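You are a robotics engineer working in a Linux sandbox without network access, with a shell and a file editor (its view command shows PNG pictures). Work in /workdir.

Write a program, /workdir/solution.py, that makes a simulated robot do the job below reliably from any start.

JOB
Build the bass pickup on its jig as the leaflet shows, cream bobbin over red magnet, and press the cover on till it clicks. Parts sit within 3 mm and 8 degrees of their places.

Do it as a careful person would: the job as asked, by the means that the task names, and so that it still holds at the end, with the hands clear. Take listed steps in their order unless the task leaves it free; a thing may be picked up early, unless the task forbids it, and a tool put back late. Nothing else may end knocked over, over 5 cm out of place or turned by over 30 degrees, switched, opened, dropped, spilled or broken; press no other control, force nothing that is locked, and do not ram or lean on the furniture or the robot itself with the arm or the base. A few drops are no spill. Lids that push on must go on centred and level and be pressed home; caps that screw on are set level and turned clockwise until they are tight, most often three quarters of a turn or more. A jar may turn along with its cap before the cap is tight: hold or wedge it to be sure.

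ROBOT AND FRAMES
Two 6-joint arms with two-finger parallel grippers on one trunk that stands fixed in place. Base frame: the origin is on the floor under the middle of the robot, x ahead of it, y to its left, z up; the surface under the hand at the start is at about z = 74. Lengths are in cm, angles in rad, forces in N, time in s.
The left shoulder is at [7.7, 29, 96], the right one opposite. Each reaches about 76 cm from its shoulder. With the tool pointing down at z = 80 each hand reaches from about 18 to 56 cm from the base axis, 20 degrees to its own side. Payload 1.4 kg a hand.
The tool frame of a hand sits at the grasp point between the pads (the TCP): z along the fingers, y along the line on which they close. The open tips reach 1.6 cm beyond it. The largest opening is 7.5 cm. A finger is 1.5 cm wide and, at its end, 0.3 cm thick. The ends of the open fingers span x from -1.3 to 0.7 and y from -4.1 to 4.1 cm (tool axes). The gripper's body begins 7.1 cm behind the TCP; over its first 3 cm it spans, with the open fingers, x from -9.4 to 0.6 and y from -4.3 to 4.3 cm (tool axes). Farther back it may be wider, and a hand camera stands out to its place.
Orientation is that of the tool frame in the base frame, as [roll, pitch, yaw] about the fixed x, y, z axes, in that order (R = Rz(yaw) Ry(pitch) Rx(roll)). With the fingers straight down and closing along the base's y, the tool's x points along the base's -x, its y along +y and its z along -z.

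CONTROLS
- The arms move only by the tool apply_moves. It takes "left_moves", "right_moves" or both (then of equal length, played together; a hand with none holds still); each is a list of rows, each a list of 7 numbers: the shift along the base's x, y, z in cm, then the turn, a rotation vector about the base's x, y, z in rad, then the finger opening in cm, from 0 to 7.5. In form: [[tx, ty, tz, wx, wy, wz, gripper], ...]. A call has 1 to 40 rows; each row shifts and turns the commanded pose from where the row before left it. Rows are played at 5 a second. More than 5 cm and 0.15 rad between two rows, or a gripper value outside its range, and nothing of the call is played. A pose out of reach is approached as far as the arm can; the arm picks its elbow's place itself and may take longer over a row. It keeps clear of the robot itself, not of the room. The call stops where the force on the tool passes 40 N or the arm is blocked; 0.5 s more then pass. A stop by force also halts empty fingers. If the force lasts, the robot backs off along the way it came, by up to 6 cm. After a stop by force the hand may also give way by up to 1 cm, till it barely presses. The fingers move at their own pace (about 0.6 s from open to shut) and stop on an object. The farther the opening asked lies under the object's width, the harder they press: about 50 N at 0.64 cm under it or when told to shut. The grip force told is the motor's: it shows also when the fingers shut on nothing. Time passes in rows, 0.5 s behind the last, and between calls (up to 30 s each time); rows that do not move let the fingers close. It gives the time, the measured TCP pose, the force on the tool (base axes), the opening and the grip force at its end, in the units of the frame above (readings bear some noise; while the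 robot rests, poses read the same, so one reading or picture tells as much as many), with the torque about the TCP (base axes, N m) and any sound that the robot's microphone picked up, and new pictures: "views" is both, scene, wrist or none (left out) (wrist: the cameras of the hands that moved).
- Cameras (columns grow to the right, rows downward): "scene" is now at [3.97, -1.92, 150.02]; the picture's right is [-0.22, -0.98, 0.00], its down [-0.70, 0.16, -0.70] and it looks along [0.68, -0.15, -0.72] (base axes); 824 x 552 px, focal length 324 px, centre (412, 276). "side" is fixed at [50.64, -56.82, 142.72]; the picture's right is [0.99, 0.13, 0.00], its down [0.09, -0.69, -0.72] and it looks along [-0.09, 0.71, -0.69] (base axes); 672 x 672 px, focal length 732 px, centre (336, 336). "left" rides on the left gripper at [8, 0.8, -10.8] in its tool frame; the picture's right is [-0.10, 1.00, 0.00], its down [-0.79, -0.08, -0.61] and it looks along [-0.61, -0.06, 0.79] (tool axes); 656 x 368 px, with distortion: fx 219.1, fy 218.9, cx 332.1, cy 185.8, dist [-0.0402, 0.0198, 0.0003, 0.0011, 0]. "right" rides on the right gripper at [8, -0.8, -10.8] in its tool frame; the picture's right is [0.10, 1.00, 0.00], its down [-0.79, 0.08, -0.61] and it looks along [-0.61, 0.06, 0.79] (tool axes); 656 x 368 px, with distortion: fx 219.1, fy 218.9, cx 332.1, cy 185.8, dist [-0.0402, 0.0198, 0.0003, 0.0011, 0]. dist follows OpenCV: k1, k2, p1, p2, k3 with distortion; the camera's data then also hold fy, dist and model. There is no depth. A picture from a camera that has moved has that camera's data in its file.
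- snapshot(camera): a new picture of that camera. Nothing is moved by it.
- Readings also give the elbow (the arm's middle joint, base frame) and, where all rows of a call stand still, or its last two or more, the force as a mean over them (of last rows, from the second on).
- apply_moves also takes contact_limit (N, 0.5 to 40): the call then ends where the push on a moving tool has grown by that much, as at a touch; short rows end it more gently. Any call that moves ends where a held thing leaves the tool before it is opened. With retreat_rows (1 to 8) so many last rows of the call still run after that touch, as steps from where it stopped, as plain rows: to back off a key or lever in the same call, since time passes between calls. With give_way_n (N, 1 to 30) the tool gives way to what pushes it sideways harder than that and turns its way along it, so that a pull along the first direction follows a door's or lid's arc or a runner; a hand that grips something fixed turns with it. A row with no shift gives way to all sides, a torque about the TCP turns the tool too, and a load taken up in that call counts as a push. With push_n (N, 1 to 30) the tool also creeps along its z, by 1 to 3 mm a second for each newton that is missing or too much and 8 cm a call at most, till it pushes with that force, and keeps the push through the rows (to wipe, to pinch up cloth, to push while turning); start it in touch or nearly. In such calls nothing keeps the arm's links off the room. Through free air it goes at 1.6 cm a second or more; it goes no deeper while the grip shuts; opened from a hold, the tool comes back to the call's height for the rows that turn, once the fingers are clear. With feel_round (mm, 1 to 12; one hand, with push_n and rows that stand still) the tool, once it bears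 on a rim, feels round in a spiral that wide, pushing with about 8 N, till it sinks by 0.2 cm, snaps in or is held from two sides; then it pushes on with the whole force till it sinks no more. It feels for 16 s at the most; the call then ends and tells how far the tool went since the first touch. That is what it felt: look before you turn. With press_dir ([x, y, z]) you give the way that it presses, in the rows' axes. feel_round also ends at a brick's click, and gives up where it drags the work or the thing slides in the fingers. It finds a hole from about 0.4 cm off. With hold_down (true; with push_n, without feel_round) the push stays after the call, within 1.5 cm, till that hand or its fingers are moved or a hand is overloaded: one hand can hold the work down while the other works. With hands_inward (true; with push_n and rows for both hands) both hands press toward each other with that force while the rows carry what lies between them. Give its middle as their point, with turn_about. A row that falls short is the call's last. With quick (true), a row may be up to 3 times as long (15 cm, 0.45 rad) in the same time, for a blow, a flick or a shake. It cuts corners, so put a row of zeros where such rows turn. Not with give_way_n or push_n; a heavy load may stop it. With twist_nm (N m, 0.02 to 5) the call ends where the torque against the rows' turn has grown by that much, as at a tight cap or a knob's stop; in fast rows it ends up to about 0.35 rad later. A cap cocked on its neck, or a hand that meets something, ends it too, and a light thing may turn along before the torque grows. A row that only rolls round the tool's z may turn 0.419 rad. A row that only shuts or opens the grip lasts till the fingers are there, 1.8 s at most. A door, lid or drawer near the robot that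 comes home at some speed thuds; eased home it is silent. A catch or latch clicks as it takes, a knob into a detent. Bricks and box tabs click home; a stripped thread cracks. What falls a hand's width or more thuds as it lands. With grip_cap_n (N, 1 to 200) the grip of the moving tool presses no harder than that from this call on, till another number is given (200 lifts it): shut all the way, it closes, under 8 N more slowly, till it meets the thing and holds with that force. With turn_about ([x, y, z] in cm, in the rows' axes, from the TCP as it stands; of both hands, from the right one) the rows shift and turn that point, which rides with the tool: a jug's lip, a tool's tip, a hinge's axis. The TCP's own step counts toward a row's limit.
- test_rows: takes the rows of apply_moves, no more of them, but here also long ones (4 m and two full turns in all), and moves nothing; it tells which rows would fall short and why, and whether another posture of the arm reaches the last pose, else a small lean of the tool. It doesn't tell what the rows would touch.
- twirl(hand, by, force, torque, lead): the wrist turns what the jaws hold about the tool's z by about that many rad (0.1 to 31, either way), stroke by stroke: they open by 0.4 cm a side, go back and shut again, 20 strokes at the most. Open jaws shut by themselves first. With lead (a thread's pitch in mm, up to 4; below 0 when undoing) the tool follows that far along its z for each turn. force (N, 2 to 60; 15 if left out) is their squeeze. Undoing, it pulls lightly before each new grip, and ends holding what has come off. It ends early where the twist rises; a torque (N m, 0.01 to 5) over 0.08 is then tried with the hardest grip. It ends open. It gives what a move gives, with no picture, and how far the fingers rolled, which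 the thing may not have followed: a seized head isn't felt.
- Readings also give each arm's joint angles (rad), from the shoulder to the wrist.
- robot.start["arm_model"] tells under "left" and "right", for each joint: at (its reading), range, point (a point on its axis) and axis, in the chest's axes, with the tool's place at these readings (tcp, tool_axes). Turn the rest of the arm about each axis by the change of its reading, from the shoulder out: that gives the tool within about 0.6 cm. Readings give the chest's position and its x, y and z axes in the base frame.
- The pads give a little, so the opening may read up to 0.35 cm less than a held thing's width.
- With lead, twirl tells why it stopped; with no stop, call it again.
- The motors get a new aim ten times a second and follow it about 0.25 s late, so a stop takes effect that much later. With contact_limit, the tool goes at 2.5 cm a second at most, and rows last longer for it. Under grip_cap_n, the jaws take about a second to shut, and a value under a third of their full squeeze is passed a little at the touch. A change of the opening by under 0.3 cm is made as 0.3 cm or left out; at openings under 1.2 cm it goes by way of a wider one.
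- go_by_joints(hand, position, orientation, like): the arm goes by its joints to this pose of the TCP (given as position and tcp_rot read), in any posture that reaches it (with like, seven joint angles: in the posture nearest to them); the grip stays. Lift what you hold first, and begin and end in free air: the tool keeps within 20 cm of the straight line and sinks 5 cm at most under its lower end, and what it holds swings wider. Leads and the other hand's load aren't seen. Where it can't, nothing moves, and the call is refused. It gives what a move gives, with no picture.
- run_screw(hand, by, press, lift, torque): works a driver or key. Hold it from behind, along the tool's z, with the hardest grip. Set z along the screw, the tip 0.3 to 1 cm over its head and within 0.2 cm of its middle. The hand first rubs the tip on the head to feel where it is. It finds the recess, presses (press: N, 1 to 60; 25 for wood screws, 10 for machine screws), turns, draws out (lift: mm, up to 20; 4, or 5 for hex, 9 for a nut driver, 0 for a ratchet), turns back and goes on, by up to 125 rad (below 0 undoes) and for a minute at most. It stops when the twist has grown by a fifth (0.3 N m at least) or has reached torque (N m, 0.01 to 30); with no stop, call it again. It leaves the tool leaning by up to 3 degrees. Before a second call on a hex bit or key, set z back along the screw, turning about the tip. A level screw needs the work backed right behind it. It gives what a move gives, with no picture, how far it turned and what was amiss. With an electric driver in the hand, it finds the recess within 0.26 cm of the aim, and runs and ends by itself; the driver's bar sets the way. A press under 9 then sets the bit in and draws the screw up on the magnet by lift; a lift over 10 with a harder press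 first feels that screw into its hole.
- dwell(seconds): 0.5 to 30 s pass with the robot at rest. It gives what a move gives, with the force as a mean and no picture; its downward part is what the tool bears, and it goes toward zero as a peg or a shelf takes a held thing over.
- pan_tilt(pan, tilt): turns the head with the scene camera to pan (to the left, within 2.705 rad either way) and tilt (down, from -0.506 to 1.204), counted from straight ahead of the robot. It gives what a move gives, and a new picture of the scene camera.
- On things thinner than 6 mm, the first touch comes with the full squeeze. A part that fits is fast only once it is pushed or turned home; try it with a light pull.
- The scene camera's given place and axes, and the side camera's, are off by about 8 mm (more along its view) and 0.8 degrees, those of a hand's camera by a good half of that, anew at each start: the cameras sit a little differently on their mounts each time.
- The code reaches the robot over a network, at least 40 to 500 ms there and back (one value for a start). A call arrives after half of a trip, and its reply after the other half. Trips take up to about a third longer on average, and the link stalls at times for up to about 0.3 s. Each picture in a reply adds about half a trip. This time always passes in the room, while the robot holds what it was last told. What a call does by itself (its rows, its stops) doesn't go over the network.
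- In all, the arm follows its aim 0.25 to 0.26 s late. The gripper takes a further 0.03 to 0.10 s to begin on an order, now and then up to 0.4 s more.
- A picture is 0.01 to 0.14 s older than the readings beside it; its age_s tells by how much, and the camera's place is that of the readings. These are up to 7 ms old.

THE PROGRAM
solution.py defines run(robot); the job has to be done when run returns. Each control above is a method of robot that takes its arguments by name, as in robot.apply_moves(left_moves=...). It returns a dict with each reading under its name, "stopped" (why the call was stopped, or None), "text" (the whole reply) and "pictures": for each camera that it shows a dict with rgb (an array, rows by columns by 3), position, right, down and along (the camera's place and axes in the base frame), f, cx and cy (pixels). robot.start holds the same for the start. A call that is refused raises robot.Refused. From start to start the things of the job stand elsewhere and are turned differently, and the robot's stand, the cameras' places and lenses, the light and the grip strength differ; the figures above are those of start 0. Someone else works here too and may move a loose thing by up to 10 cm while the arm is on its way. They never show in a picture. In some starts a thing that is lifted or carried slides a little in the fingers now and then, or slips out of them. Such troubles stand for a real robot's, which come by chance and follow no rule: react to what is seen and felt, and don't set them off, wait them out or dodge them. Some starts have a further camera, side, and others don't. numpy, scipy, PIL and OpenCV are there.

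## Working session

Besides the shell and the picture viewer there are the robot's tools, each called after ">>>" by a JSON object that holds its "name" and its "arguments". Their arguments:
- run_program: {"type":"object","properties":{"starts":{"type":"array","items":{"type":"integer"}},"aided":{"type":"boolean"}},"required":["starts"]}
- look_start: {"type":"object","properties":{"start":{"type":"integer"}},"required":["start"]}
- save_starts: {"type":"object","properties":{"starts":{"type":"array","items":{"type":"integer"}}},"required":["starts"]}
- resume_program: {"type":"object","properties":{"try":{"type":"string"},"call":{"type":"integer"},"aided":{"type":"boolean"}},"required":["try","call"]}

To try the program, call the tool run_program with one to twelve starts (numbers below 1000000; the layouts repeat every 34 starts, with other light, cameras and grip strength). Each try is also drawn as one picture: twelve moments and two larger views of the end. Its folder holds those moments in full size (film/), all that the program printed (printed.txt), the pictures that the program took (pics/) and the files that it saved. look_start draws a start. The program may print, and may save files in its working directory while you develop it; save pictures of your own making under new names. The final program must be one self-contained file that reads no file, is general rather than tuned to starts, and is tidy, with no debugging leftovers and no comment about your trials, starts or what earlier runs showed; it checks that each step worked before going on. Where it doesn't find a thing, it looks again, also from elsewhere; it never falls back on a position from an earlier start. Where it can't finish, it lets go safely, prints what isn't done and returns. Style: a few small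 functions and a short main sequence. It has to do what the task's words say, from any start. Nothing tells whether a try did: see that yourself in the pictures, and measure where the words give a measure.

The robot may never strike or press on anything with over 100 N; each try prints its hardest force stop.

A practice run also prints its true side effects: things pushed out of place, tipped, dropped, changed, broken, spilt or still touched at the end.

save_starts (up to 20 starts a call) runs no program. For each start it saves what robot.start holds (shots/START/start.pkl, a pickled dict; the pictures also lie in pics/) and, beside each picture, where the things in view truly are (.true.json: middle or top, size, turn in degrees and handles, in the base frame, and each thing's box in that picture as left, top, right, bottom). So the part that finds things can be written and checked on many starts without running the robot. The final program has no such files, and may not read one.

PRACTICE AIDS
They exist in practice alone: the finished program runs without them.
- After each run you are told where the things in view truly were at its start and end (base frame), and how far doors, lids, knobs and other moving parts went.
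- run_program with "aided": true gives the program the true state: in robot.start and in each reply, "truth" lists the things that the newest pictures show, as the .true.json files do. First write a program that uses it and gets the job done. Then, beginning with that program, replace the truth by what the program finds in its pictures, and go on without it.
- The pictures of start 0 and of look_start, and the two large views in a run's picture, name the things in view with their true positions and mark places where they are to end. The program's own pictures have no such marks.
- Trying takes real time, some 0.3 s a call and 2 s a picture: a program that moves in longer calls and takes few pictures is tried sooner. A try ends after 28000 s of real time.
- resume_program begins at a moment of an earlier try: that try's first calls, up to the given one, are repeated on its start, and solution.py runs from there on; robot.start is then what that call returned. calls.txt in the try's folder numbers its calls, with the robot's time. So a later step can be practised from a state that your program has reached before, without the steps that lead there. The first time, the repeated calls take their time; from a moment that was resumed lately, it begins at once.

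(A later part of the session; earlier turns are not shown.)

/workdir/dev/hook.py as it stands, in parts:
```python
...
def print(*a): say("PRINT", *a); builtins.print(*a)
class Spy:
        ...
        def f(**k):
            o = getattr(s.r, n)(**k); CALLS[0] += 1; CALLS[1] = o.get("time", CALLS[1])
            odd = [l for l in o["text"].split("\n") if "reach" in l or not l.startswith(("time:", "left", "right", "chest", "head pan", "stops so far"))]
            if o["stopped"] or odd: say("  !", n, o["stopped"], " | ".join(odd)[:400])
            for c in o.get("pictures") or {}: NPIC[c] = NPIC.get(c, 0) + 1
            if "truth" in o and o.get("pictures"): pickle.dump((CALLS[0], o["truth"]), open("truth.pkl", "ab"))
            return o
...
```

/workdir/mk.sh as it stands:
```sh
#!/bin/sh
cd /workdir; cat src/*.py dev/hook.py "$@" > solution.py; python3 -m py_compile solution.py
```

>>> {"name": "run_program", "arguments": {"starts": [300,301,302,303,304,305,306,307,308,309,310,311]}}

```text
start 300: the program ran to its end; ended at 1033 s after 207 calls; force stops 0; side effects: none; picture: runs/046_start300/film.png
truly, at the start (base frame, cm): brass base plate middle [44.0, 14.2, 76.0], turned -90.0 degrees; red bar magnet middle [49.1, 13.9, 74.6], turned -87.0 degrees; cream bobbin middle [38.3, 1.6, 74.6], turned -102.0 degrees; blue bar magnet middle [56.1, 18.3, 74.6], turned -63.0 degrees; black bobbin middle [42.4, -10.0, 74.6], turned -96.0 degrees; pole piece middle [48.6, -14.1, 75.5], turned -90.0 degrees; pole piece middle [48.6, -17.9, 75.5], turned -90.0 degrees; pole piece middle [52.2, -14.1, 75.5], turned -90.0 degrees; pole piece middle [52.2, -17.9, 75.5], turned -90.0 degrees; pole piece middle [55.8, -14.1, 75.5], turned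 -90.0 degrees; pole piece middle [55.8, -17.9, 75.5], turned -90.0 degrees; pole piece middle [59.4, -14.1, 75.5], turned -90.0 degrees; pole piece middle [59.4, -17.9, 75.5], turned -90.0 degrees; bass pickup cover middle [62.0, 13.8, 75.0], turned -90.0 degrees; thumb nut middle [42.1, 48.1, 89.7], turned -90.0 degrees; valve cage middle [42.1, 38.0, 86.0], turned -90.0 degrees
truly, at the end (base frame, cm): brass base plate middle [53.5, -1.0, 76.8], turned -90.0 degrees; red bar magnet middle [52.4, -1.0, 76.5], turned -90.0 degrees; cream bobbin middle [52.4, -1.1, 77.4], turned -90.0 degrees; blue bar magnet middle [54.7, -1.0, 76.5], turned -90.0 degrees; black bobbin middle [42.4, -10.0, 74.6], turned -96.0 degrees; pole piece middle [48.6, -14.1, 75.5], turned -90.0 degrees; pole piece middle [48.6, -17.9, 75.5], turned -90.0 degrees; pole piece middle [52.2, -14.1, 75.5], turned -90.0 degrees; pole piece middle [52.2, -17.9, 75.5], turned -90.0 degrees; pole piece middle [55.8, -14.1, 75.5], turned -90.0 degrees; pole piece middle [55.8, -17.9, 75.5], turned -90.0 degrees; pole piece middle [59.4, -14.1, 75.5], turned -90.0 degrees; pole piece middle [59.4, -17.9, 75.5], turned -90.0 degrees; bass pickup cover middle [62.0, 13.8, 75.0], turned -90.0 degrees; thumb nut middle [42.1, 27.9, 89.7], turned -90.0 degrees; valve cage middle [42.1, 38.0, 86.0], turned -90.0 degrees
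truly, parts that move: amplifier tone knob turns from -135 (shut) to 135 (open) degrees: -135 at the start, -135 to -135 on the way, -135 at the end
blue magnet: it is not in the hand; trying again
cream bobbin: no grasp reaches it; trying again
cream bobbin: no grasp reaches it; trying again
cream bobbin: no grasp reaches it; trying again
cream bobbin: no grasp reaches it; trying again
cream bobbin: no grasp reaches it; trying again
cream bobbin: no grasp reaches it; trying again
cream bobbin: no grasp reaches it; trying again
cream bobbin: no grasp reaches it; trying again
cream bobbin: no grasp reaches it; trying again
cream bobbin: no grasp reaches it; trying again
cream bobbin: no grasp reaches it; trying again
cream bobbin: no grasp reaches it; trying again
cream bobbin: no grasp reaches it; trying again
cream bobbin: no grasp reaches it; trying again
cream bobbin: no grasp reaches it; trying again
cream bobbin: no grasp reaches it; trying again
cream bobbin: no grasp reaches it; trying again
cream bobbin: no grasp reaches it; trying again
cream bobbin: no grasp reaches it; trying again
Not done: the cream bobbin does not go into its place. Not in place: cream bobbin, black bobbin, pole, pole, pole, pole, pole, pole, pole, pole, cover

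start 301: the program ran to its end; ended at 1212 s after 421 calls; force stops 0; side effects: none; picture: runs/046_start301/film.png
truly, at the start (base frame, cm): brass base plate middle [44.0, 14.2, 76.0], turned -90.0 degrees; red bar magnet middle [49.1, 15.7, 74.3], turned -84.0 degrees; cream bobbin middle [38.2, -2.4, 74.6], turned -100.0 degrees; blue bar magnet middle [57.6, 14.2, 74.3], turned -88.0 degrees; black bobbin middle [39.4, -13.3, 74.6], turned -82.0 degrees; pole piece middle [48.6, -14.1, 75.5], turned -90.0 degrees; pole piece middle [48.6, -17.9, 75.5], turned -90.0 degrees; pole piece middle [52.2, -14.1, 75.5], turned -90.0 degrees; pole piece middle [52.2, -17.9, 75.5], turned -90.0 degrees; pole piece middle [55.8, -14.1, 75.5], turned -90.0 degrees; pole piece middle [55.8, -17.9, 75.5], turned -90.0 degrees; pole piece middle [59.4, -14.1, 75.5], turned -90.0 degrees; pole piece middle [59.4, -17.9, 75.5], turned -90.0 degrees; bass pickup cover middle [61.8, 12.0, 75.0], turned -103.0 degrees; thumb nut middle [42.1, 27.9, 89.7], turned -90.0 degrees; rectifier valve middle [42.1, 32.0, 82.6], turned -90.0 degrees
truly, at the end (base frame, cm): brass base plate middle [53.5, -1.0, 76.8], turned -90.0 degrees; red bar magnet middle [52.4, -1.0, 76.5], turned -90.0 degrees; cream bobbin middle [52.4, -1.0, 77.4], turned -90.0 degrees; blue bar magnet middle [54.6, -1.0, 76.5], turned -90.0 degrees; black bobbin middle [54.5, -1.0, 77.4], turned -90.0 degrees; pole piece middle [54.5, 0.0, 77.7], turned -93.0 degrees; pole piece middle [54.5, 1.9, 77.7], turned -91.0 degrees; pole piece middle [54.5, -3.9, 77.7], turned -90.0 degrees; pole piece middle [54.5, -2.0, 77.7], turned -90.0 degrees; pole piece middle [52.4, 0.0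, 77.7], turned -91.0 degrees; pole piece middle [52.4, 1.9, 77.7], turned -90.0 degrees; pole piece middle [52.4, -3.9, 77.7], turned -90.0 degrees; pole piece middle [52.4, -2.0, 77.7], turned -91.0 degrees; bass pickup cover middle [53.5, -1.0, 77.3], turned -90.0 degrees; thumb nut middle [42.1, 27.9, 89.7], turned -90.0 degrees; valve cage middle [42.1, 38.0, 86.0], turned -90.0 degrees
truly, parts that move: amplifier tone knob turns from -135 (shut) to 135 (open) degrees: -135 at the start, -135 to -135 on the way, -135 at the end
The pickup is built and its cover has clicked.

start 302: the program ran to its end; ended at 1049 s after 425 calls; force stops 0; side effects: none; picture: runs/046_start302/film.png
truly, at the start (base frame, cm): brass base plate middle [44.0, 14.2, 76.0], turned -90.0 degrees; red bar magnet middle [44.3, 3.4, 74.3], turned -82.0 degrees; cream bobbin middle [38.0, 0.7, 74.6], turned -81.0 degrees; blue bar magnet middle [49.0, 18.6, 74.3], turned -91.0 degrees; black bobbin middle [37.5, -9.7, 74.6], turned -53.0 degrees; pole piece middle [48.6, -14.1, 75.5], turned -86.0 degrees; pole piece middle [48.6, -17.9, 75.5], turned -90.0 degrees; pole piece middle [52.2, -14.1, 75.5], turned -90.0 degrees; pole piece middle [52.2, -17.9, 75.5], turned -90.0 degrees; pole piece middle [55.8, -14.1, 75.5], turned -90.0 degrees; pole piece middle [55.8, -17.9, 75.5], turned -90.0 degrees; pole piece middle [59.4, -14.1, 75.5], turned -90.0 degrees; pole piece middle [59.4, -17.9, 75.5], turned -90.0 degrees; bass pickup cover middle [66.9, 16.0, 75.0], turned -59.0 degrees; thumb nut middle [42.1, 48.1, 89.7], turned -90.0 degrees; valve cage middle [42.1, 38.0, 86.0], turned -90.0 degrees
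truly, at the end (base frame, cm): brass base plate middle [53.5, -1.0, 76.8], turned -90.0 degrees; red bar magnet middle [52.4, -1.1, 76.5], turned -90.0 degrees; cream bobbin middle [52.4, -1.0, 77.4], turned -90.0 degrees; blue bar magnet middle [54.6, -1.0, 76.5], turned 90.0 degrees; black bobbin middle [54.5, -1.0, 77.4], turned 90.0 degrees; pole piece middle [54.5, 0.0, 77.7], turned -84.0 degrees; pole piece middle [54.5, 1.9, 77.7], turned -91.0 degrees; pole piece middle [54.5, -3.9, 77.7], turned -90.0 degrees; pole piece middle [54.5, -2.0, 77.7], turned -112.0 degrees; pole piece middle [52.4, 0.0, 77.7], turned -91.0 degrees; pole piece middle [52.4, 1.9, 77.7], turned -90.0 degrees; pole piece middle [52.4, -3.9, 77.7], turned -90.0 degrees; pole piece middle [52.4, -2.0, 77.7], turned -89.0 degrees; bass pickup cover middle [53.5, -1.0, 77.3], turned -90.0 degrees; thumb nut middle [42.1, 27.9, 89.7], turned -90.0 degrees; valve cage middle [42.1, 38.0, 86.0], turned -90.0 degrees
truly, parts that move: amplifier tone knob turns from -135 (shut) to 135 (open) degrees: -135 at the start, -135 to -135 on the way, -135 at the end
The pickup is built and its cover has clicked.

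start 303: the program ran to its end; ended at 1106 s after 423 calls; force stops 0; side effects: none; picture: runs/046_start303/film.png
truly, at the start (base frame, cm): brass base plate middle [44.0, 14.2, 76.0], turned -90.0 degrees; red bar magnet middle [49.3, 16.3, 74.3], turned -98.0 degrees; cream bobbin middle [42.1, -0.8, 74.6], turned -122.0 degrees; blue bar magnet middle [56.8, 16.3, 74.3], turned -93.0 degrees; black bobbin middle [43.1, -16.7, 74.6], turned -95.0 degrees; pole piece middle [48.6, -14.1, 75.5], turned -90.0 degrees; pole piece middle [48.6, -17.9, 75.5], turned -90.0 degrees; pole piece middle [52.2, -14.1, 75.5], turned -90.0 degrees; pole piece middle [52.2, -17.9, 75.5], turned -90.0 degrees; pole piece middle [55.8, -14.1, 75.5], turned -90.0 degrees; pole piece middle [55.8, -17.9, 75.5], turned -90.0 degrees; pole piece middle [59.4, -14.1, 75.5], turned -90.0 degrees; pole piece middle [59.4, -17.9, 75.5], turned -90.0 degrees; bass pickup cover middle [67.5, 14.1, 75.0], turned -101.0 degrees; thumb nut middle [42.1, 27.9, 89.7], turned -90.0 degrees; flannel middle [35.5, -53.4, 76.0], its own corners [[31.9, -41.4, 74.2], [35.3, -52.5, 74.1], [46.6, -61.9, 75.8], [30.9, -51.9, 74.2]], 24% lying open
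truly, at the end (base frame, cm): brass base plate middle [53.5, -1.0, 76.8], turned -90.0 degrees; red bar magnet middle [52.4, -0.9, 76.5], turned 90.0 degrees; cream bobbin middle [52.3, -1.0, 77.4], turned -90.0 degrees; blue bar magnet middle [54.6, -1.0, 76.5], turned -90.0 degrees; black bobbin middle [54.5, -1.0, 77.4], turned -90.0 degrees; pole piece middle [54.5, -0.1, 77.7], turned -91.0 degrees; pole piece middle [54.6, 1.9, 77.7], turned -90.0 degrees; pole piece middle [54.5, -4.0, 77.7], turned -91.0 degrees; pole piece middle [54.5, -2.0, 77.7], turned -90.0 degrees; pole piece middle [52.3, -0.1, 77.7], turned -92.0 degrees; pole piece middle [52.3, 1.9, 77.7], turned -92.0 degrees; pole piece middle [52.3, -4.0, 77.7], turned -92.0 degrees; pole piece middle [52.3, -2.0, 77.7], turned -92.0 degrees; bass pickup cover middle [53.5, -1.0, 77.3], turned -90.0 degrees; thumb nut middle [42.1, 27.9, 89.7], turned -90.0 degrees; valve cage middle [42.1, 38.0, 86.0], turned -90.0 degrees
truly, parts that move: amplifier tone knob turns from -135 (shut) to 135 (open) degrees: -135 at the start, -135 to -135 on the way, -135 at the end
The pickup is built and its cover has clicked.

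start 304: the program ran to its end; ended at 1182 s after 407 calls; force stops 0; side effects: none; picture: runs/046_start304/film.png
truly, at the start (base frame, cm): brass base plate middle [44.0, 14.2, 76.0], turned -90.0 degrees; red bar magnet middle [50.0, 14.9, 75.0], turned -103.0 degrees; cream bobbin middle [37.9, -1.2, 74.6], turned -74.0 degrees; blue bar magnet middle [55.1, 14.2, 75.2], turned -90.0 degrees; black bobbin middle [45.0, -10.1, 74.6], turned -94.0 degrees; pole piece middle [48.6, -14.1, 75.5], turned -90.0 degrees; pole piece middle [48.6, -17.9, 75.5], turned -90.0 degrees; pole piece middle [52.2, -14.1, 75.5], turned -90.0 degrees; pole piece middle [52.2, -17.9, 75.5], turned -90.0 degrees; pole piece middle [55.8, -14.1, 75.5], turned -90.0 degrees; pole piece middle [55.8, -17.9, 75.5], turned -90.0 degrees; pole piece middle [59.4, -14.1, 75.5], turned -90.0 degrees; pole piece middle [59.4, -17.9, 75.5], turned -90.0 degrees; bass pickup cover middle [62.2, 18.1, 75.0], turned -102.0 degrees; thumb nut middle [42.1, 48.1, 89.7], turned -90.0 degrees; valve cage middle [42.1, 38.0, 86.0], turned -90.0 degrees
truly, at the end (base frame, cm): brass base plate middle [53.5, -1.0, 76.8], turned -90.0 degrees; red bar magnet middle [52.4, -1.1, 76.5], turned -90.0 degrees; cream bobbin middle [52.4, -1.0, 77.4], turned -90.0 degrees; blue bar magnet middle [54.6, -1.2, 76.5], turned -90.0 degrees; black bobbin middle [54.5, -1.0, 77.4], turned -90.0 degrees; pole piece middle [54.6, -0.1, 77.7], turned -90.0 degrees; pole piece middle [54.6, 1.9, 77.7], turned -90.0 degrees; pole piece middle [54.6, -4.0, 77.7], turned -90.0 degrees; pole piece middle [54.6, -2.0, 77.7], turned -90.0 degrees; pole piece middle [52.4, -0.1,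 77.7], turned -90.0 degrees; pole piece middle [52.4, 1.9, 77.7], turned -91.0 degrees; pole piece middle [52.4, -4.0, 77.7], turned -91.0 degrees; pole piece middle [52.4, -2.0, 77.7], turned -90.0 degrees; bass pickup cover middle [53.5, -1.0, 77.3], turned -90.0 degrees; thumb nut middle [42.1, 27.9, 89.7], turned -90.0 degrees; valve cage middle [42.1, 38.0, 86.0], turned -90.0 degrees
truly, parts that move: amplifier tone knob turns from -135 (shut) to 135 (open) degrees: -135 at the start, -135 to -135 on the way, -135 at the end
The pickup is built and its cover has clicked.

start 305: the program ran to its end; ended at 1244 s after 500 calls; force stops 0; side effects: none; picture: runs/046_start305/film.png
truly, at the start (base frame, cm): brass base plate middle [44.0, 14.2, 76.0], turned -90.0 degrees; red bar magnet middle [50.8, 14.6, 75.2], turned -91.0 degrees; cream bobbin middle [43.5, 0.4, 74.6], turned -113.0 degrees; blue bar magnet middle [56.6, 17.9, 74.3], turned -85.0 degrees; black bobbin middle [40.8, -14.0, 74.6], turned -54.0 degrees; pole piece middle [48.6, -14.1, 75.5], turned -90.0 degrees; pole piece middle [48.6, -17.9, 75.5], turned -90.0 degrees; pole piece middle [52.2, -14.1, 75.5], turned -90.0 degrees; pole piece middle [52.2, -17.9, 75.5], turned -90.0 degrees; pole piece middle [55.8, -14.1, 75.5], turned -90.0 degrees; pole piece middle [55.8, -17.9, 75.5], turned -90.0 degrees; pole piece middle [59.4, -14.1, 75.5], turned -90.0 degrees; pole piece middle [59.4, -17.9, 75.5], turned -90.0 degrees; bass pickup cover middle [62.7, 9.0, 75.0], turned -89.0 degrees; thumb nut middle [42.1, 27.9, 89.7], turned -90.0 degrees; rectifier valve middle [42.1, 32.0, 82.6], turned -90.0 degrees
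truly, at the end (base frame, cm): brass base plate middle [53.5, -1.0, 76.8], turned -90.0 degrees; red bar magnet middle [52.4, -1.1, 76.5], turned 90.0 degrees; cream bobbin middle [52.4, -1.1, 77.4], turned -90.0 degrees; blue bar magnet middle [54.6, -1.2, 76.5], turned -90.0 degrees; black bobbin middle [54.6, -1.0, 77.4], turned 90.0 degrees; pole piece middle [54.6, -0.1, 77.7], turned -90.0 degrees; pole piece middle [54.6, 1.9, 77.7], turned -91.0 degrees; pole piece middle [54.6, -4.0, 77.7], turned -91.0 degrees; pole piece middle [54.6, -2.0, 77.7], turned -90.0 degrees; pole piece middle [52.4, -0.1, 77.7], turned -90.0 degrees; pole piece middle [52.4, 1.8, 77.7], turned -91.0 degrees; pole piece middle [52.4, -4.0, 77.7], turned -91.0 degrees; pole piece middle [52.4, -2.1, 77.7], turned -91.0 degrees; bass pickup cover middle [53.5, -1.0, 77.3], turned -90.0 degrees; thumb nut middle [42.1, 27.9, 89.7], turned -90.0 degrees; valve cage middle [42.1, 38.0, 86.0], turned -90.0 degrees
truly, parts that move: amplifier tone knob turns from -135 (shut) to 135 (open) degrees: -135 at the start, -135 to -135 on the way, -135 at the end
red magnet: it is not in the hand; trying again
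cover: it is not in the hand; trying again
The pickup is built and its cover has clicked.

start 306: the program ran to its end; ended at 1087 s after 423 calls; force stops 0; side effects: none; picture: runs/046_start306/film.png
truly, at the start (base frame, cm): brass base plate middle [44.0, 14.2, 76.0], turned -90.0 degrees; red bar magnet middle [49.1, 15.8, 74.3], turned -86.0 degrees; cream bobbin middle [41.9, 0.9, 74.6], turned -107.0 degrees; blue bar magnet middle [56.3, 18.0, 74.5], turned -84.0 degrees; black bobbin middle [39.3, -10.3, 74.6], turned -103.0 degrees; pole piece middle [48.6, -14.1, 75.5], turned -90.0 degrees; pole piece middle [48.6, -17.9, 75.5], turned -90.0 degrees; pole piece middle [52.2, -14.1, 75.5], turned -90.0 degrees; pole piece middle [52.2, -17.9, 75.5], turned -90.0 degrees; pole piece middle [55.8, -14.1, 75.5], turned -90.0 degrees; pole piece middle [55.8, -17.9, 75.5], turned -90.0 degrees; pole piece middle [59.4, -14.1, 75.5], turned -90.0 degrees; pole piece middle [59.4, -17.9, 75.5], turned -90.0 degrees; bass pickup cover middle [63.0, 11.3, 75.0], turned -88.0 degrees; thumb nut middle [42.1, 48.1, 89.7], turned -90.0 degrees; valve cage middle [42.1, 38.0, 86.0], turned -90.0 degrees
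truly, at the end (base frame, cm): brass base plate middle [53.5, -1.0, 76.8], turned -90.0 degrees; red bar magnet middle [52.4, -1.1, 76.5], turned 90.0 degrees; cream bobbin middle [52.4, -1.0, 77.4], turned -90.0 degrees; blue bar magnet middle [54.6, -1.1, 76.5], turned -89.0 degrees; black bobbin middle [54.6, -1.0, 77.4], turned -90.0 degrees; pole piece middle [54.6, 0.0, 77.7], turned -91.0 degrees; pole piece middle [54.6, 1.9, 77.7], turned -90.0 degrees; pole piece middle [54.6, -3.9, 77.7], turned -91.0 degrees; pole piece middle [54.6, -2.0, 77.7], turned -94.0 degrees; pole piece middle [52.4, -0.1, 77.7], turned -90.0 degrees; pole piece middle [52.4, 1.9, 77.7], turned -90.0 degrees; pole piece middle [52.4, -4.0, 77.7], turned -90.0 degrees; pole piece middle [52.4, -2.0, 77.7], turned -90.0 degrees; bass pickup cover middle [53.5, -1.0, 77.3], turned -90.0 degrees; thumb nut middle [42.1, 27.9, 89.7], turned -90.0 degrees; valve cage middle [42.1, 38.0, 86.0], turned -90.0 degrees
truly, parts that move: amplifier tone knob turns from -135 (shut) to 135 (open) degrees: -135 at the start, -135 to -135 on the way, -135 at the end
The pickup is built and its cover has clicked.

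start 307: the program ran to its end; ended at 1019 s after 409 calls; force stops 0; side effects: none; picture: runs/046_start307/film.png
truly, at the start (base frame, cm): brass base plate middle [44.0, 14.2, 76.0], turned -90.0 degrees; red bar magnet middle [48.9, 18.0, 74.3], turned -83.0 degrees; cream bobbin middle [40.3, -1.1, 74.6], turned -67.0 degrees; blue bar magnet middle [55.0, 13.8, 75.2], turned -92.0 degrees; black bobbin middle [34.2, -2.1, 74.6], turned -94.0 degrees; pole piece middle [48.6, -14.1, 75.5], turned -90.0 degrees; pole piece middle [48.6, -17.9, 75.5], turned -90.0 degrees; pole piece middle [52.2, -14.1, 75.5], turned -90.0 degrees; pole piece middle [52.2, -17.9, 75.5], turned -90.0 degrees; pole piece middle [55.8, -14.1, 75.5], turned -90.0 degrees; pole piece middle [55.8, -17.9, 75.5], turned -90.0 degrees; pole piece middle [59.4, -14.1, 75.5], turned -90.0 degrees; pole piece middle [59.4, -17.9, 75.5], turned -90.0 degrees; bass pickup cover middle [60.4, 12.7, 75.0], turned -88.0 degrees; thumb nut middle [42.1, 27.9, 89.7], turned -90.0 degrees; rectifier valve middle [42.1, 32.0, 82.6], turned -90.0 degrees
truly, at the end (base frame, cm): brass base plate middle [53.5, -1.0, 76.8], turned -90.0 degrees; red bar magnet middle [52.4, -0.9, 76.5], turned 89.0 degrees; cream bobbin middle [52.4, -1.0, 77.4], turned -90.0 degrees; blue bar magnet middle [54.6, -0.9, 76.5], turned -90.0 degrees; black bobbin middle [54.5, -1.0, 77.4], turned -90.0 degrees; pole piece middle [54.6, 0.0, 77.7], turned -90.0 degrees; pole piece middle [54.6, 1.9, 77.7], turned -90.0 degrees; pole piece middle [54.5, -3.9, 77.7], turned -90.0 degrees; pole piece middle [54.5, -2.0, 77.7], turned -90.0 degrees; pole piece middle [52.4, 0.0, 77.7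], turned -91.0 degrees; pole piece middle [52.4, 1.9, 77.7], turned -91.0 degrees; pole piece middle [52.4, -3.9, 77.7], turned -90.0 degrees; pole piece middle [52.3, -2.0, 77.7], turned -91.0 degrees; bass pickup cover middle [53.5, -1.0, 77.3], turned -90.0 degrees; thumb nut middle [42.1, 27.9, 89.7], turned -90.0 degrees; valve cage middle [42.1, 38.0, 86.0], turned -90.0 degrees
truly, parts that move: amplifier tone knob turns from -135 (shut) to 135 (open) degrees: -135 at the start, -135 to -135 on the way, -135 at the end
The pickup is built and its cover has clicked.

start 308: the program ran to its end; ended at 1313 s after 532 calls; force stops 0; side effects: none; picture: runs/046_start308/film.png
truly, at the start (base frame, cm): brass base plate middle [44.0, 14.2, 76.0], turned -90.0 degrees; red bar magnet middle [49.2, 16.3, 74.3], turned -95.0 degrees; cream bobbin middle [38.5, -0.5, 74.6], turned -112.0 degrees; blue bar magnet middle [55.3, 13.8, 75.2], turned -92.0 degrees; black bobbin middle [44.7, -8.0, 74.6], turned -81.0 degrees; pole piece middle [48.6, -14.1, 75.5], turned -90.0 degrees; pole piece middle [48.6, -17.9, 75.5], turned -90.0 degrees; pole piece middle [52.2, -14.1, 75.5], turned -90.0 degrees; pole piece middle [52.2, -17.9, 75.5], turned -90.0 degrees; pole piece middle [55.8, -14.1, 75.5], turned -90.0 degrees; pole piece middle [55.8, -17.9, 75.5], turned -90.0 degrees; pole piece middle [59.4, -14.1, 75.5], turned -90.0 degrees; pole piece middle [59.4, -17.9, 75.5], turned -90.0 degrees; bass pickup cover middle [60.7, 15.8, 75.0], turned -97.0 degrees; thumb nut middle [42.1, 48.1, 89.7], turned -90.0 degrees; valve cage middle [42.1, 38.0, 86.0], turned -90.0 degrees
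truly, at the end (base frame, cm): brass base plate middle [53.5, -1.0, 76.8], turned -90.0 degrees; red bar magnet middle [52.4, -1.1, 76.5], turned 90.0 degrees; cream bobbin middle [52.4, -1.0, 77.4], turned -90.0 degrees; blue bar magnet middle [54.6, -1.1, 76.5], turned -90.0 degrees; black bobbin middle [54.6, -1.0, 77.4], turned -90.0 degrees; pole piece middle [54.6, -0.1, 77.7], turned -90.0 degrees; pole piece middle [54.6, 1.9, 77.7], turned -90.0 degrees; pole piece middle [54.6, -4.0, 77.7], turned -91.0 degrees; pole piece middle [54.6, -2.0, 77.7], turned -90.0 degrees; pole piece middle [52.4, -0.1, 77.7], turned -90.0 degrees; pole piece middle [52.4, 1.9, 77.7], turned -90.0 degrees; pole piece middle [52.4, -4.0, 77.7], turned -123.0 degrees; pole piece middle [52.4, -2.0, 77.7], turned -91.0 degrees; bass pickup cover middle [53.5, -1.0, 77.3], turned -90.0 degrees; thumb nut middle [42.1, 27.9, 89.7], turned -90.0 degrees; valve cage middle [42.1, 38.0, 86.0], turned -90.0 degrees
truly, parts that move: amplifier tone knob turns from -135 (shut) to 135 (open) degrees: -135 at the start, -135 to -135 on the way, -135 at the end
pole: it is not in the hand; trying again
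pole: it is nowhere to be seen; trying again
pole: it is nowhere to be seen; trying again
The pickup is built and its cover has clicked.

start 309: the program ran to its end; ended at 1100 s after 443 calls; force stops 0; side effects: none; picture: runs/046_start309/film.png
truly, at the start (base frame, cm): brass base plate middle [44.0, 14.2, 76.0], turned -90.0 degrees; red bar magnet middle [50.4, 14.6, 75.2], turned -86.0 degrees; cream bobbin middle [41.0, 0.3, 74.6], turned -102.0 degrees; blue bar magnet middle [56.4, 13.8, 74.6], turned -90.0 degrees; black bobbin middle [38.6, -11.0, 74.6], turned -70.0 degrees; pole piece middle [48.6, -14.1, 75.5], turned -90.0 degrees; pole piece middle [48.6, -17.9, 75.5], turned -90.0 degrees; pole piece middle [52.2, -14.1, 75.5], turned -90.0 degrees; pole piece middle [52.2, -17.9, 75.5], turned -90.0 degrees; pole piece middle [55.8, -14.1, 75.5], turned -81.0 degrees; pole piece middle [55.8, -17.9, 75.5], turned -90.0 degrees; pole piece middle [59.4, -14.1, 75.5], turned -90.0 degrees; pole piece middle [59.4, -17.9, 75.5], turned -90.0 degrees; bass pickup cover middle [61.6, 15.2, 75.0], turned -83.0 degrees; thumb nut middle [42.1, 48.1, 89.7], turned -90.0 degrees; valve cage middle [42.1, 38.0, 86.0], turned -90.0 degrees
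truly, at the end (base frame, cm): brass base plate middle [53.5, -1.0, 76.8], turned -90.0 degrees; red bar magnet middle [52.4, -1.1, 76.5], turned 90.0 degrees; cream bobbin middle [52.3, -1.0, 77.4], turned -90.0 degrees; blue bar magnet middle [54.6, -1.1, 76.5], turned -90.0 degrees; black bobbin middle [54.5, -1.0, 77.4], turned -90.0 degrees; pole piece middle [54.5, -0.1, 77.7], turned -90.0 degrees; pole piece middle [54.5, 1.9, 77.7], turned -90.0 degrees; pole piece middle [54.5, -4.0, 77.7], turned -90.0 degrees; pole piece middle [54.5, -2.0, 77.7], turned -91.0 degrees; pole piece middle [52.4, -0.1, 77.7], turned -79.0 degrees; pole piece middle [52.4, 1.9, 77.7], turned -92.0 degrees; pole piece middle [52.4, -4.0, 77.7], turned -90.0 degrees; pole piece middle [52.3, -2.0, 77.7], turned -91.0 degrees; bass pickup cover middle [53.5, -1.0, 77.3], turned -90.0 degrees; thumb nut middle [42.1, 27.9, 89.7], turned -90.0 degrees; valve cage middle [42.1, 38.0, 86.0], turned -90.0 degrees
truly, parts that move: amplifier tone knob turns from -135 (shut) to 135 (open) degrees: -135 at the start, -135 to -135 on the way, -135 at the end
The pickup is built and its cover has clicked.

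start 310: the program ran to its end; ended at 1206 s after 443 calls; force stops 0; side effects: none; picture: runs/046_start310/film.png
truly, at the start (base frame, cm): brass base plate middle [44.0, 14.2, 76.0], turned -90.0 degrees; red bar magnet middle [49.5, 14.2, 74.3], turned -89.0 degrees; cream bobbin middle [42.9, -0.9, 74.6], turned -109.0 degrees; blue bar magnet middle [57.3, 14.1, 74.3], turned -89.0 degrees; black bobbin middle [40.7, -15.3, 74.6], turned -54.0 degrees; pole piece middle [48.6, -14.1, 75.5], turned -90.0 degrees; pole piece middle [48.6, -17.9, 75.5], turned -90.0 degrees; pole piece middle [52.2, -14.1, 75.5], turned -90.0 degrees; pole piece middle [52.2, -17.9, 75.5], turned -90.0 degrees; pole piece middle [55.8, -14.1, 75.5], turned -90.0 degrees; pole piece middle [55.8, -17.9, 75.5], turned -90.0 degrees; pole piece middle [59.4, -14.1, 75.5], turned -90.0 degrees; pole piece middle [59.4, -17.9, 75.5], turned -90.0 degrees; bass pickup cover middle [64.5, 11.4, 75.0], turned -104.0 degrees; thumb nut middle [42.1, 27.9, 89.7], turned -90.0 degrees; rectifier valve middle [42.1, 32.0, 82.6], turned -90.0 degrees
truly, at the end (base frame, cm): brass base plate middle [53.5, -1.0, 76.8], turned -90.0 degrees; red bar magnet middle [52.4, -1.2, 76.5], turned 91.0 degrees; cream bobbin middle [52.4, -1.0, 77.4], turned -90.0 degrees; blue bar magnet middle [54.6, -1.0, 76.5], turned -89.0 degrees; black bobbin middle [54.6, -1.0, 77.4], turned -90.0 degrees; pole piece middle [54.6, 0.0, 77.7], turned -92.0 degrees; pole piece middle [54.6, 1.9, 77.7], turned -91.0 degrees; pole piece middle [54.6, -3.9, 77.7], turned -91.0 degrees; pole piece middle [54.6, -2.0, 77.7], turned -92.0 degrees; pole piece middle [52.4, -0.1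, 77.7], turned -93.0 degrees; pole piece middle [52.4, 1.9, 77.7], turned -92.0 degrees; pole piece middle [52.4, -4.0, 77.7], turned -90.0 degrees; pole piece middle [52.4, -2.0, 77.7], turned -90.0 degrees; bass pickup cover middle [53.5, -1.0, 77.3], turned -90.0 degrees; thumb nut middle [42.1, 27.9, 89.7], turned -90.0 degrees; valve cage middle [42.1, 38.0, 86.0], turned -90.0 degrees
The pickup is built and its cover has clicked.

start 311: the program ran to its end; ended at 1214 s after 439 calls; force stops 0; side effects: none; picture: runs/046_start311/film.png
truly, at the start (base frame, cm): brass base plate middle [44.0, 14.2, 76.0], turned -90.0 degrees; red bar magnet middle [50.9, 14.2, 75.2], turned -90.0 degrees; cream bobbin middle [41.0, 0.1, 74.6], turned -99.0 degrees; blue bar magnet middle [55.3, 14.4, 75.2], turned -88.0 degrees; black bobbin middle [40.8, -10.3, 74.6], turned -88.0 degrees; pole piece middle [48.6, -14.1, 75.5], turned -90.0 degrees; pole piece middle [48.6, -17.9, 75.5], turned -90.0 degrees; pole piece middle [52.2, -14.1, 75.5], turned -90.0 degrees; pole piece middle [52.2, -17.9, 75.5], turned -90.0 degrees; pole piece middle [55.8, -14.1, 75.5], turned -90.0 degrees; pole piece middle [55.8, -17.9, 75.5], turned -96.0 degrees; pole piece middle [59.4, -14.1, 75.5], turned -90.0 degrees; pole piece middle [59.4, -17.9, 75.5], turned -90.0 degrees; bass pickup cover middle [61.9, 7.3, 75.0], turned -74.0 degrees; thumb nut middle [42.1, 27.9, 89.7], turned -90.0 degrees; flannel middle [35.5, -53.4, 76.0], its own corners [[31.9, -41.4, 74.2], [35.3, -52.5, 74.1], [46.6, -61.9, 75.8], [30.9, -51.9, 74.2]], 24% lying open
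truly, at the end (base frame, cm): brass base plate middle [53.5, -1.0, 76.8], turned -90.0 degrees; red bar magnet middle [52.4, -1.1, 76.5], turned 90.0 degrees; cream bobbin middle [52.3, -1.0, 77.4], turned -90.0 degrees; blue bar magnet middle [54.6, -1.1, 76.5], turned -90.0 degrees; black bobbin middle [54.5, -1.0, 77.4], turned -90.0 degrees; pole piece middle [54.5, -0.1, 77.7], turned -91.0 degrees; pole piece middle [54.6, 1.9, 77.7], turned -90.0 degrees; pole piece middle [54.5, -4.0, 77.7], turned -91.0 degrees; pole piece middle [54.5, -2.0, 77.7], turned -90.0 degrees; pole piece middle [52.3, -0.1, 77.7], turned -90.0 degrees; pole piece middle [52.4, 1.9, 77.7], turned -95.0 degrees; pole piece middle [52.3, -4.0, 77.7], turned -91.0 degrees; pole piece middle [52.3, -2.0, 77.7], turned -89.0 degrees; bass pickup cover middle [53.5, -1.0, 77.3], turned -90.0 degrees; thumb nut middle [42.1, 27.9, 89.7], turned -90.0 degrees; valve cage middle [42.1, 38.0, 86.0], turned -90.0 degrees
truly, parts that move: amplifier tone knob turns from -135 (shut) to 135 (open) degrees: -135 at the start, -135 to -135 on the way, -135 at the end
cream bobbin: it is not where it was seen; trying again
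cover: it is not in the hand; trying again
The pickup is built and its cover has clicked.
```

```bash
cd /workdir && ./mk.sh && python3 - <<'EOF'
from PIL import Image
import os
fs=sorted(f for f in os.listdir('runs/046_start300/pics') if f.endswith('png'))
print(fs[-40:])
ims=[Image.open(f'runs/046_start300/pics/{n}') for n in fs[-24:-18]]
W=Image.new('RGB',(656*2,368*3))
for i,im in enumerate(ims): W.paste(im,(656*(i%2),368*(i//2)))
W.save('m0.png')
EOF
```

```text
['168_right.png', '169_right.png', '170_right.png', '171_right.png', '172_right.png', '177_right.png', '179_right.png', '181_right.png', '182_right.png', '184_right.png', '189_right.png', '190_right.png', '192_right.png', '193_right.png', '194_right.png', '196_right.png', '197_right.png', '198_right.png', '199_right.png', '200_right.png', '204_right.png', '207_right.png', '210_right.png', '213_right.png', '216_right.png', '219_right.png', '221_right.png', '224_right.png', '227_right.png', '229_right.png', '232_right.png', '234_right.png', '237_right.png', '239_right.png', '242_right.png', '244_right.png', '247_right.png', '249_right.png', '252_right.png', '254_right.png']
```

View /workdir/m0.png

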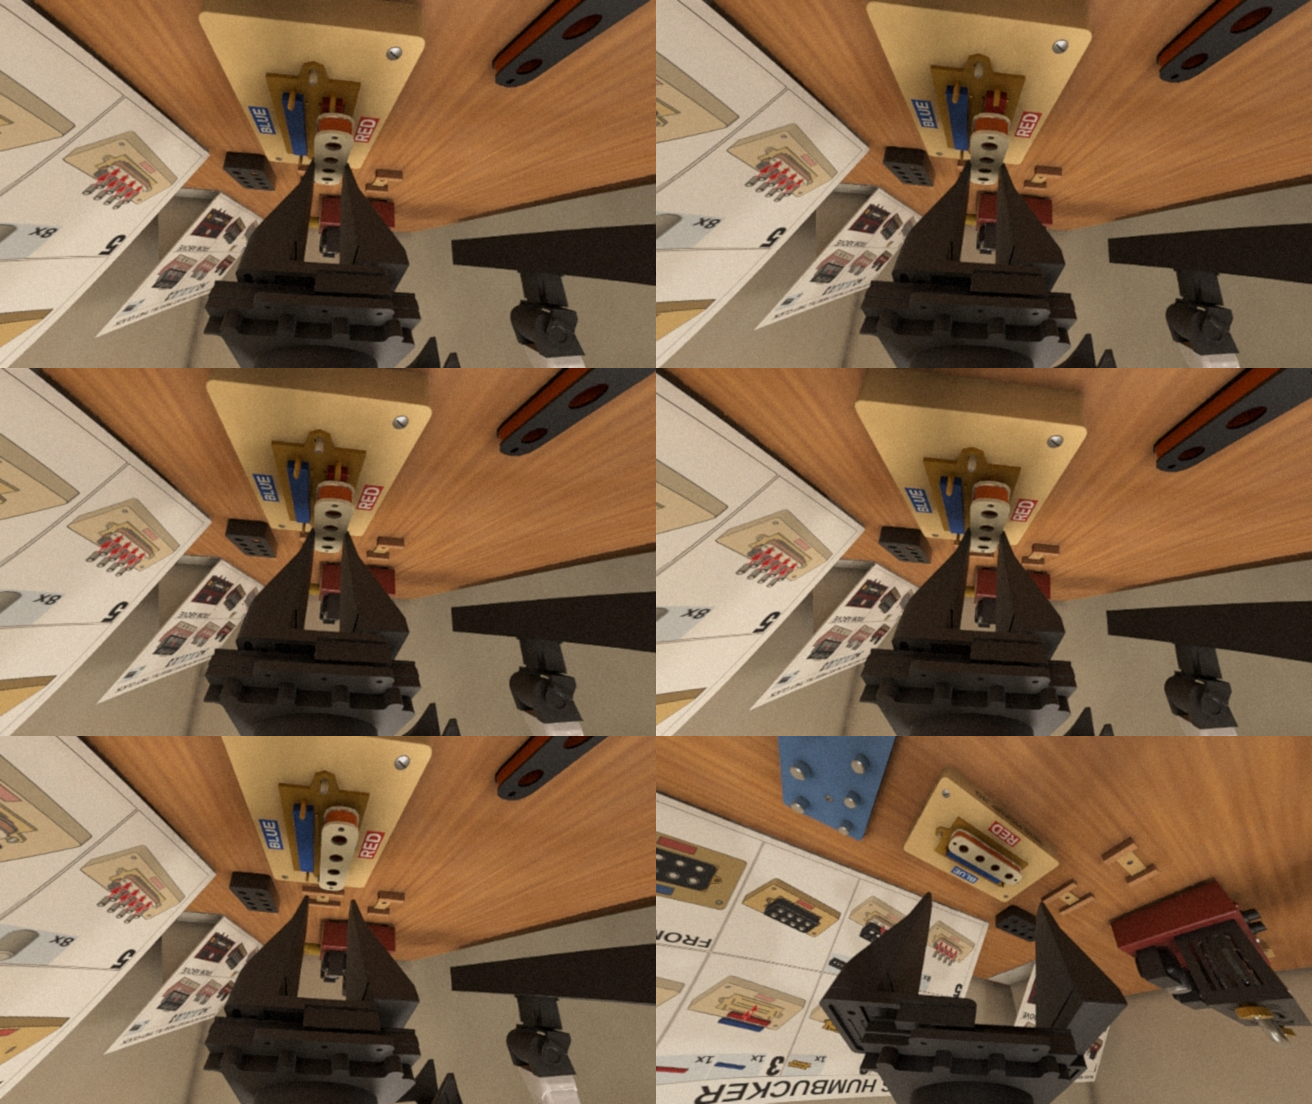

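>>> {"name": "run_program", "arguments": {"starts": [300,308]}}

```text
start 300: the program ran to its end; ended at 1484 s after 451 calls; force stops 0; side effects: none; picture: runs/047_start300/film.png
truly, at the start (base frame, cm): brass base plate middle [44.0, 14.2, 76.0], turned -90.0 degrees; red bar magnet middle [49.1, 13.9, 74.6], turned -87.0 degrees; cream bobbin middle [38.3, 1.6, 74.6], turned -102.0 degrees; blue bar magnet middle [56.1, 18.3, 74.6], turned -63.0 degrees; black bobbin middle [42.4, -10.0, 74.6], turned -96.0 degrees; pole piece middle [48.6, -14.1, 75.5], turned -90.0 degrees; pole piece middle [48.6, -17.9, 75.5], turned -90.0 degrees; pole piece middle [52.2, -14.1, 75.5], turned -90.0 degrees; pole piece middle [52.2, -17.9, 75.5], turned -90.0 degrees; pole piece middle [55.8, -14.1, 75.5], turned -90.0 degrees; pole piece middle [55.8, -17.9, 75.5], turned -90.0 degrees; pole piece middle [59.4, -14.1, 75.5], turned -90.0 degrees; pole piece middle [59.4, -17.9, 75.5], turned -90.0 degrees; bass pickup cover middle [62.0, 13.8, 75.0], turned -90.0 degrees; thumb nut middle [42.1, 48.1, 89.7], turned -90.0 degrees; valve cage middle [42.1, 38.0, 86.0], turned -90.0 degrees
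truly, at the end (base frame, cm): brass base plate middle [53.5, -1.0, 76.8], turned -90.0 degrees; red bar magnet middle [52.4, -0.9, 76.5], turned -90.0 degrees; cream bobbin middle [52.4, -1.0, 77.4], turned -90.0 degrees; blue bar magnet middle [54.6, -0.9, 76.5], turned 89.0 degrees; black bobbin middle [54.5, -1.0, 77.4], turned -90.0 degrees; pole piece middle [54.6, -0.1, 77.7], turned -90.0 degrees; pole piece middle [54.6, 1.9, 77.7], turned -90.0 degrees; pole piece middle [54.5, -4.0, 77.7], turned -91.0 degrees; pole piece middle [54.6, -2.0, 77.7], turned -90.0 degrees; pole piece middle [52.4, 0.0, 77.7], turned -89.0 degrees; pole piece middle [52.4, 1.9, 77.7], turned -90.0 degrees; pole piece middle [52.4, -3.9, 77.7], turned -88.0 degrees; pole piece middle [52.4, -2.0, 77.7], turned -92.0 degrees; bass pickup cover middle [53.5, -1.0, 77.3], turned -90.0 degrees; thumb nut middle [42.1, 27.9, 89.7], turned -90.0 degrees; valve cage middle [42.1, 38.0, 86.0], turned -90.0 degrees
truly, parts that move: amplifier tone knob turns from -135 (shut) to 135 (open) degrees: -135 at the start, -135 to -135 on the way, -135 at the end
cream bobbin: no grasp reaches it; trying again
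cream bobbin: no grasp reaches it; trying again
cream bobbin: no grasp reaches it; trying again
cream bobbin: no grasp reaches it; trying again
cream bobbin: no grasp reaches it; trying again
cream bobbin: no grasp reaches it; trying again
cream bobbin: no grasp reaches it; trying again
cream bobbin: no grasp reaches it; trying again
cream bobbin: no grasp reaches it; trying again
cream bobbin: no grasp reaches it; trying again
cream bobbin: no grasp reaches it; trying again
cream bobbin: no grasp reaches it; trying again
cream bobbin: no grasp reaches it; trying again
The pickup is built and its cover has clicked.

start 308: the program ran to its end; ended at 1118 s after 456 calls; force stops 0; side effects: none; picture: runs/047_start308/film.png
truly, at the start (base frame, cm): brass base plate middle [44.0, 14.2, 76.0], turned -90.0 degrees; red bar magnet middle [49.2, 16.3, 74.3], turned -95.0 degrees; cream bobbin middle [38.5, -0.5, 74.6], turned -112.0 degrees; blue bar magnet middle [55.3, 13.8, 75.2], turned -92.0 degrees; black bobbin middle [44.7, -8.0, 74.6], turned -81.0 degrees; pole piece middle [48.6, -14.1, 75.5], turned -90.0 degrees; pole piece middle [48.6, -17.9, 75.5], turned -90.0 degrees; pole piece middle [52.2, -14.1, 75.5], turned -90.0 degrees; pole piece middle [52.2, -17.9, 75.5], turned -90.0 degrees; pole piece middle [55.8, -14.1, 75.5], turned -90.0 degrees; pole piece middle [55.8, -17.9, 75.5], turned -90.0 degrees; pole piece middle [59.4, -14.1, 75.5], turned -90.0 degrees; pole piece middle [59.4, -17.9, 75.5], turned -90.0 degrees; bass pickup cover middle [60.7, 15.8, 75.0], turned -97.0 degrees; thumb nut middle [42.1, 48.1, 89.7], turned -90.0 degrees; valve cage middle [42.1, 38.0, 86.0], turned -90.0 degrees
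truly, at the end (base frame, cm): brass base plate middle [53.5, -1.0, 76.8], turned -90.0 degrees; red bar magnet middle [52.4, -1.2, 76.5], turned 90.0 degrees; cream bobbin middle [52.4, -1.0, 77.4], turned -90.0 degrees; blue bar magnet middle [54.7, -1.1, 76.5], turned -90.0 degrees; black bobbin middle [54.6, -1.1, 77.4], turned -90.0 degrees; pole piece middle [54.7, -0.1, 77.7], turned -89.0 degrees; pole piece middle [54.7, 1.9, 77.7], turned -92.0 degrees; pole piece middle [54.6, -4.0, 77.7], turned -91.0 degrees; pole piece middle [54.7, -2.0, 77.7], turned -88.0 degrees; pole piece middle [52.4, -0.1, 77.7], turned -90.0 degrees; pole piece middle [52.4, 1.9, 77.7], turned -90.0 degrees; pole piece middle [52.4, -4.0, 77.7], turned -90.0 degrees; pole piece middle [52.4, -2.0, 77.7], turned -90.0 degrees; bass pickup cover middle [53.5, -1.0, 77.3], turned -90.0 degrees; thumb nut middle [42.1, 27.9, 89.7], turned -90.0 degrees; valve cage middle [42.1, 38.0, 86.0], turned -90.0 degrees
truly, parts that move: amplifier tone knob turns from -135 (shut) to 135 (open) degrees: -135 at the start, -135 to -135 on the way, -135 at the end
The pickup is built and its cover has clicked.
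```

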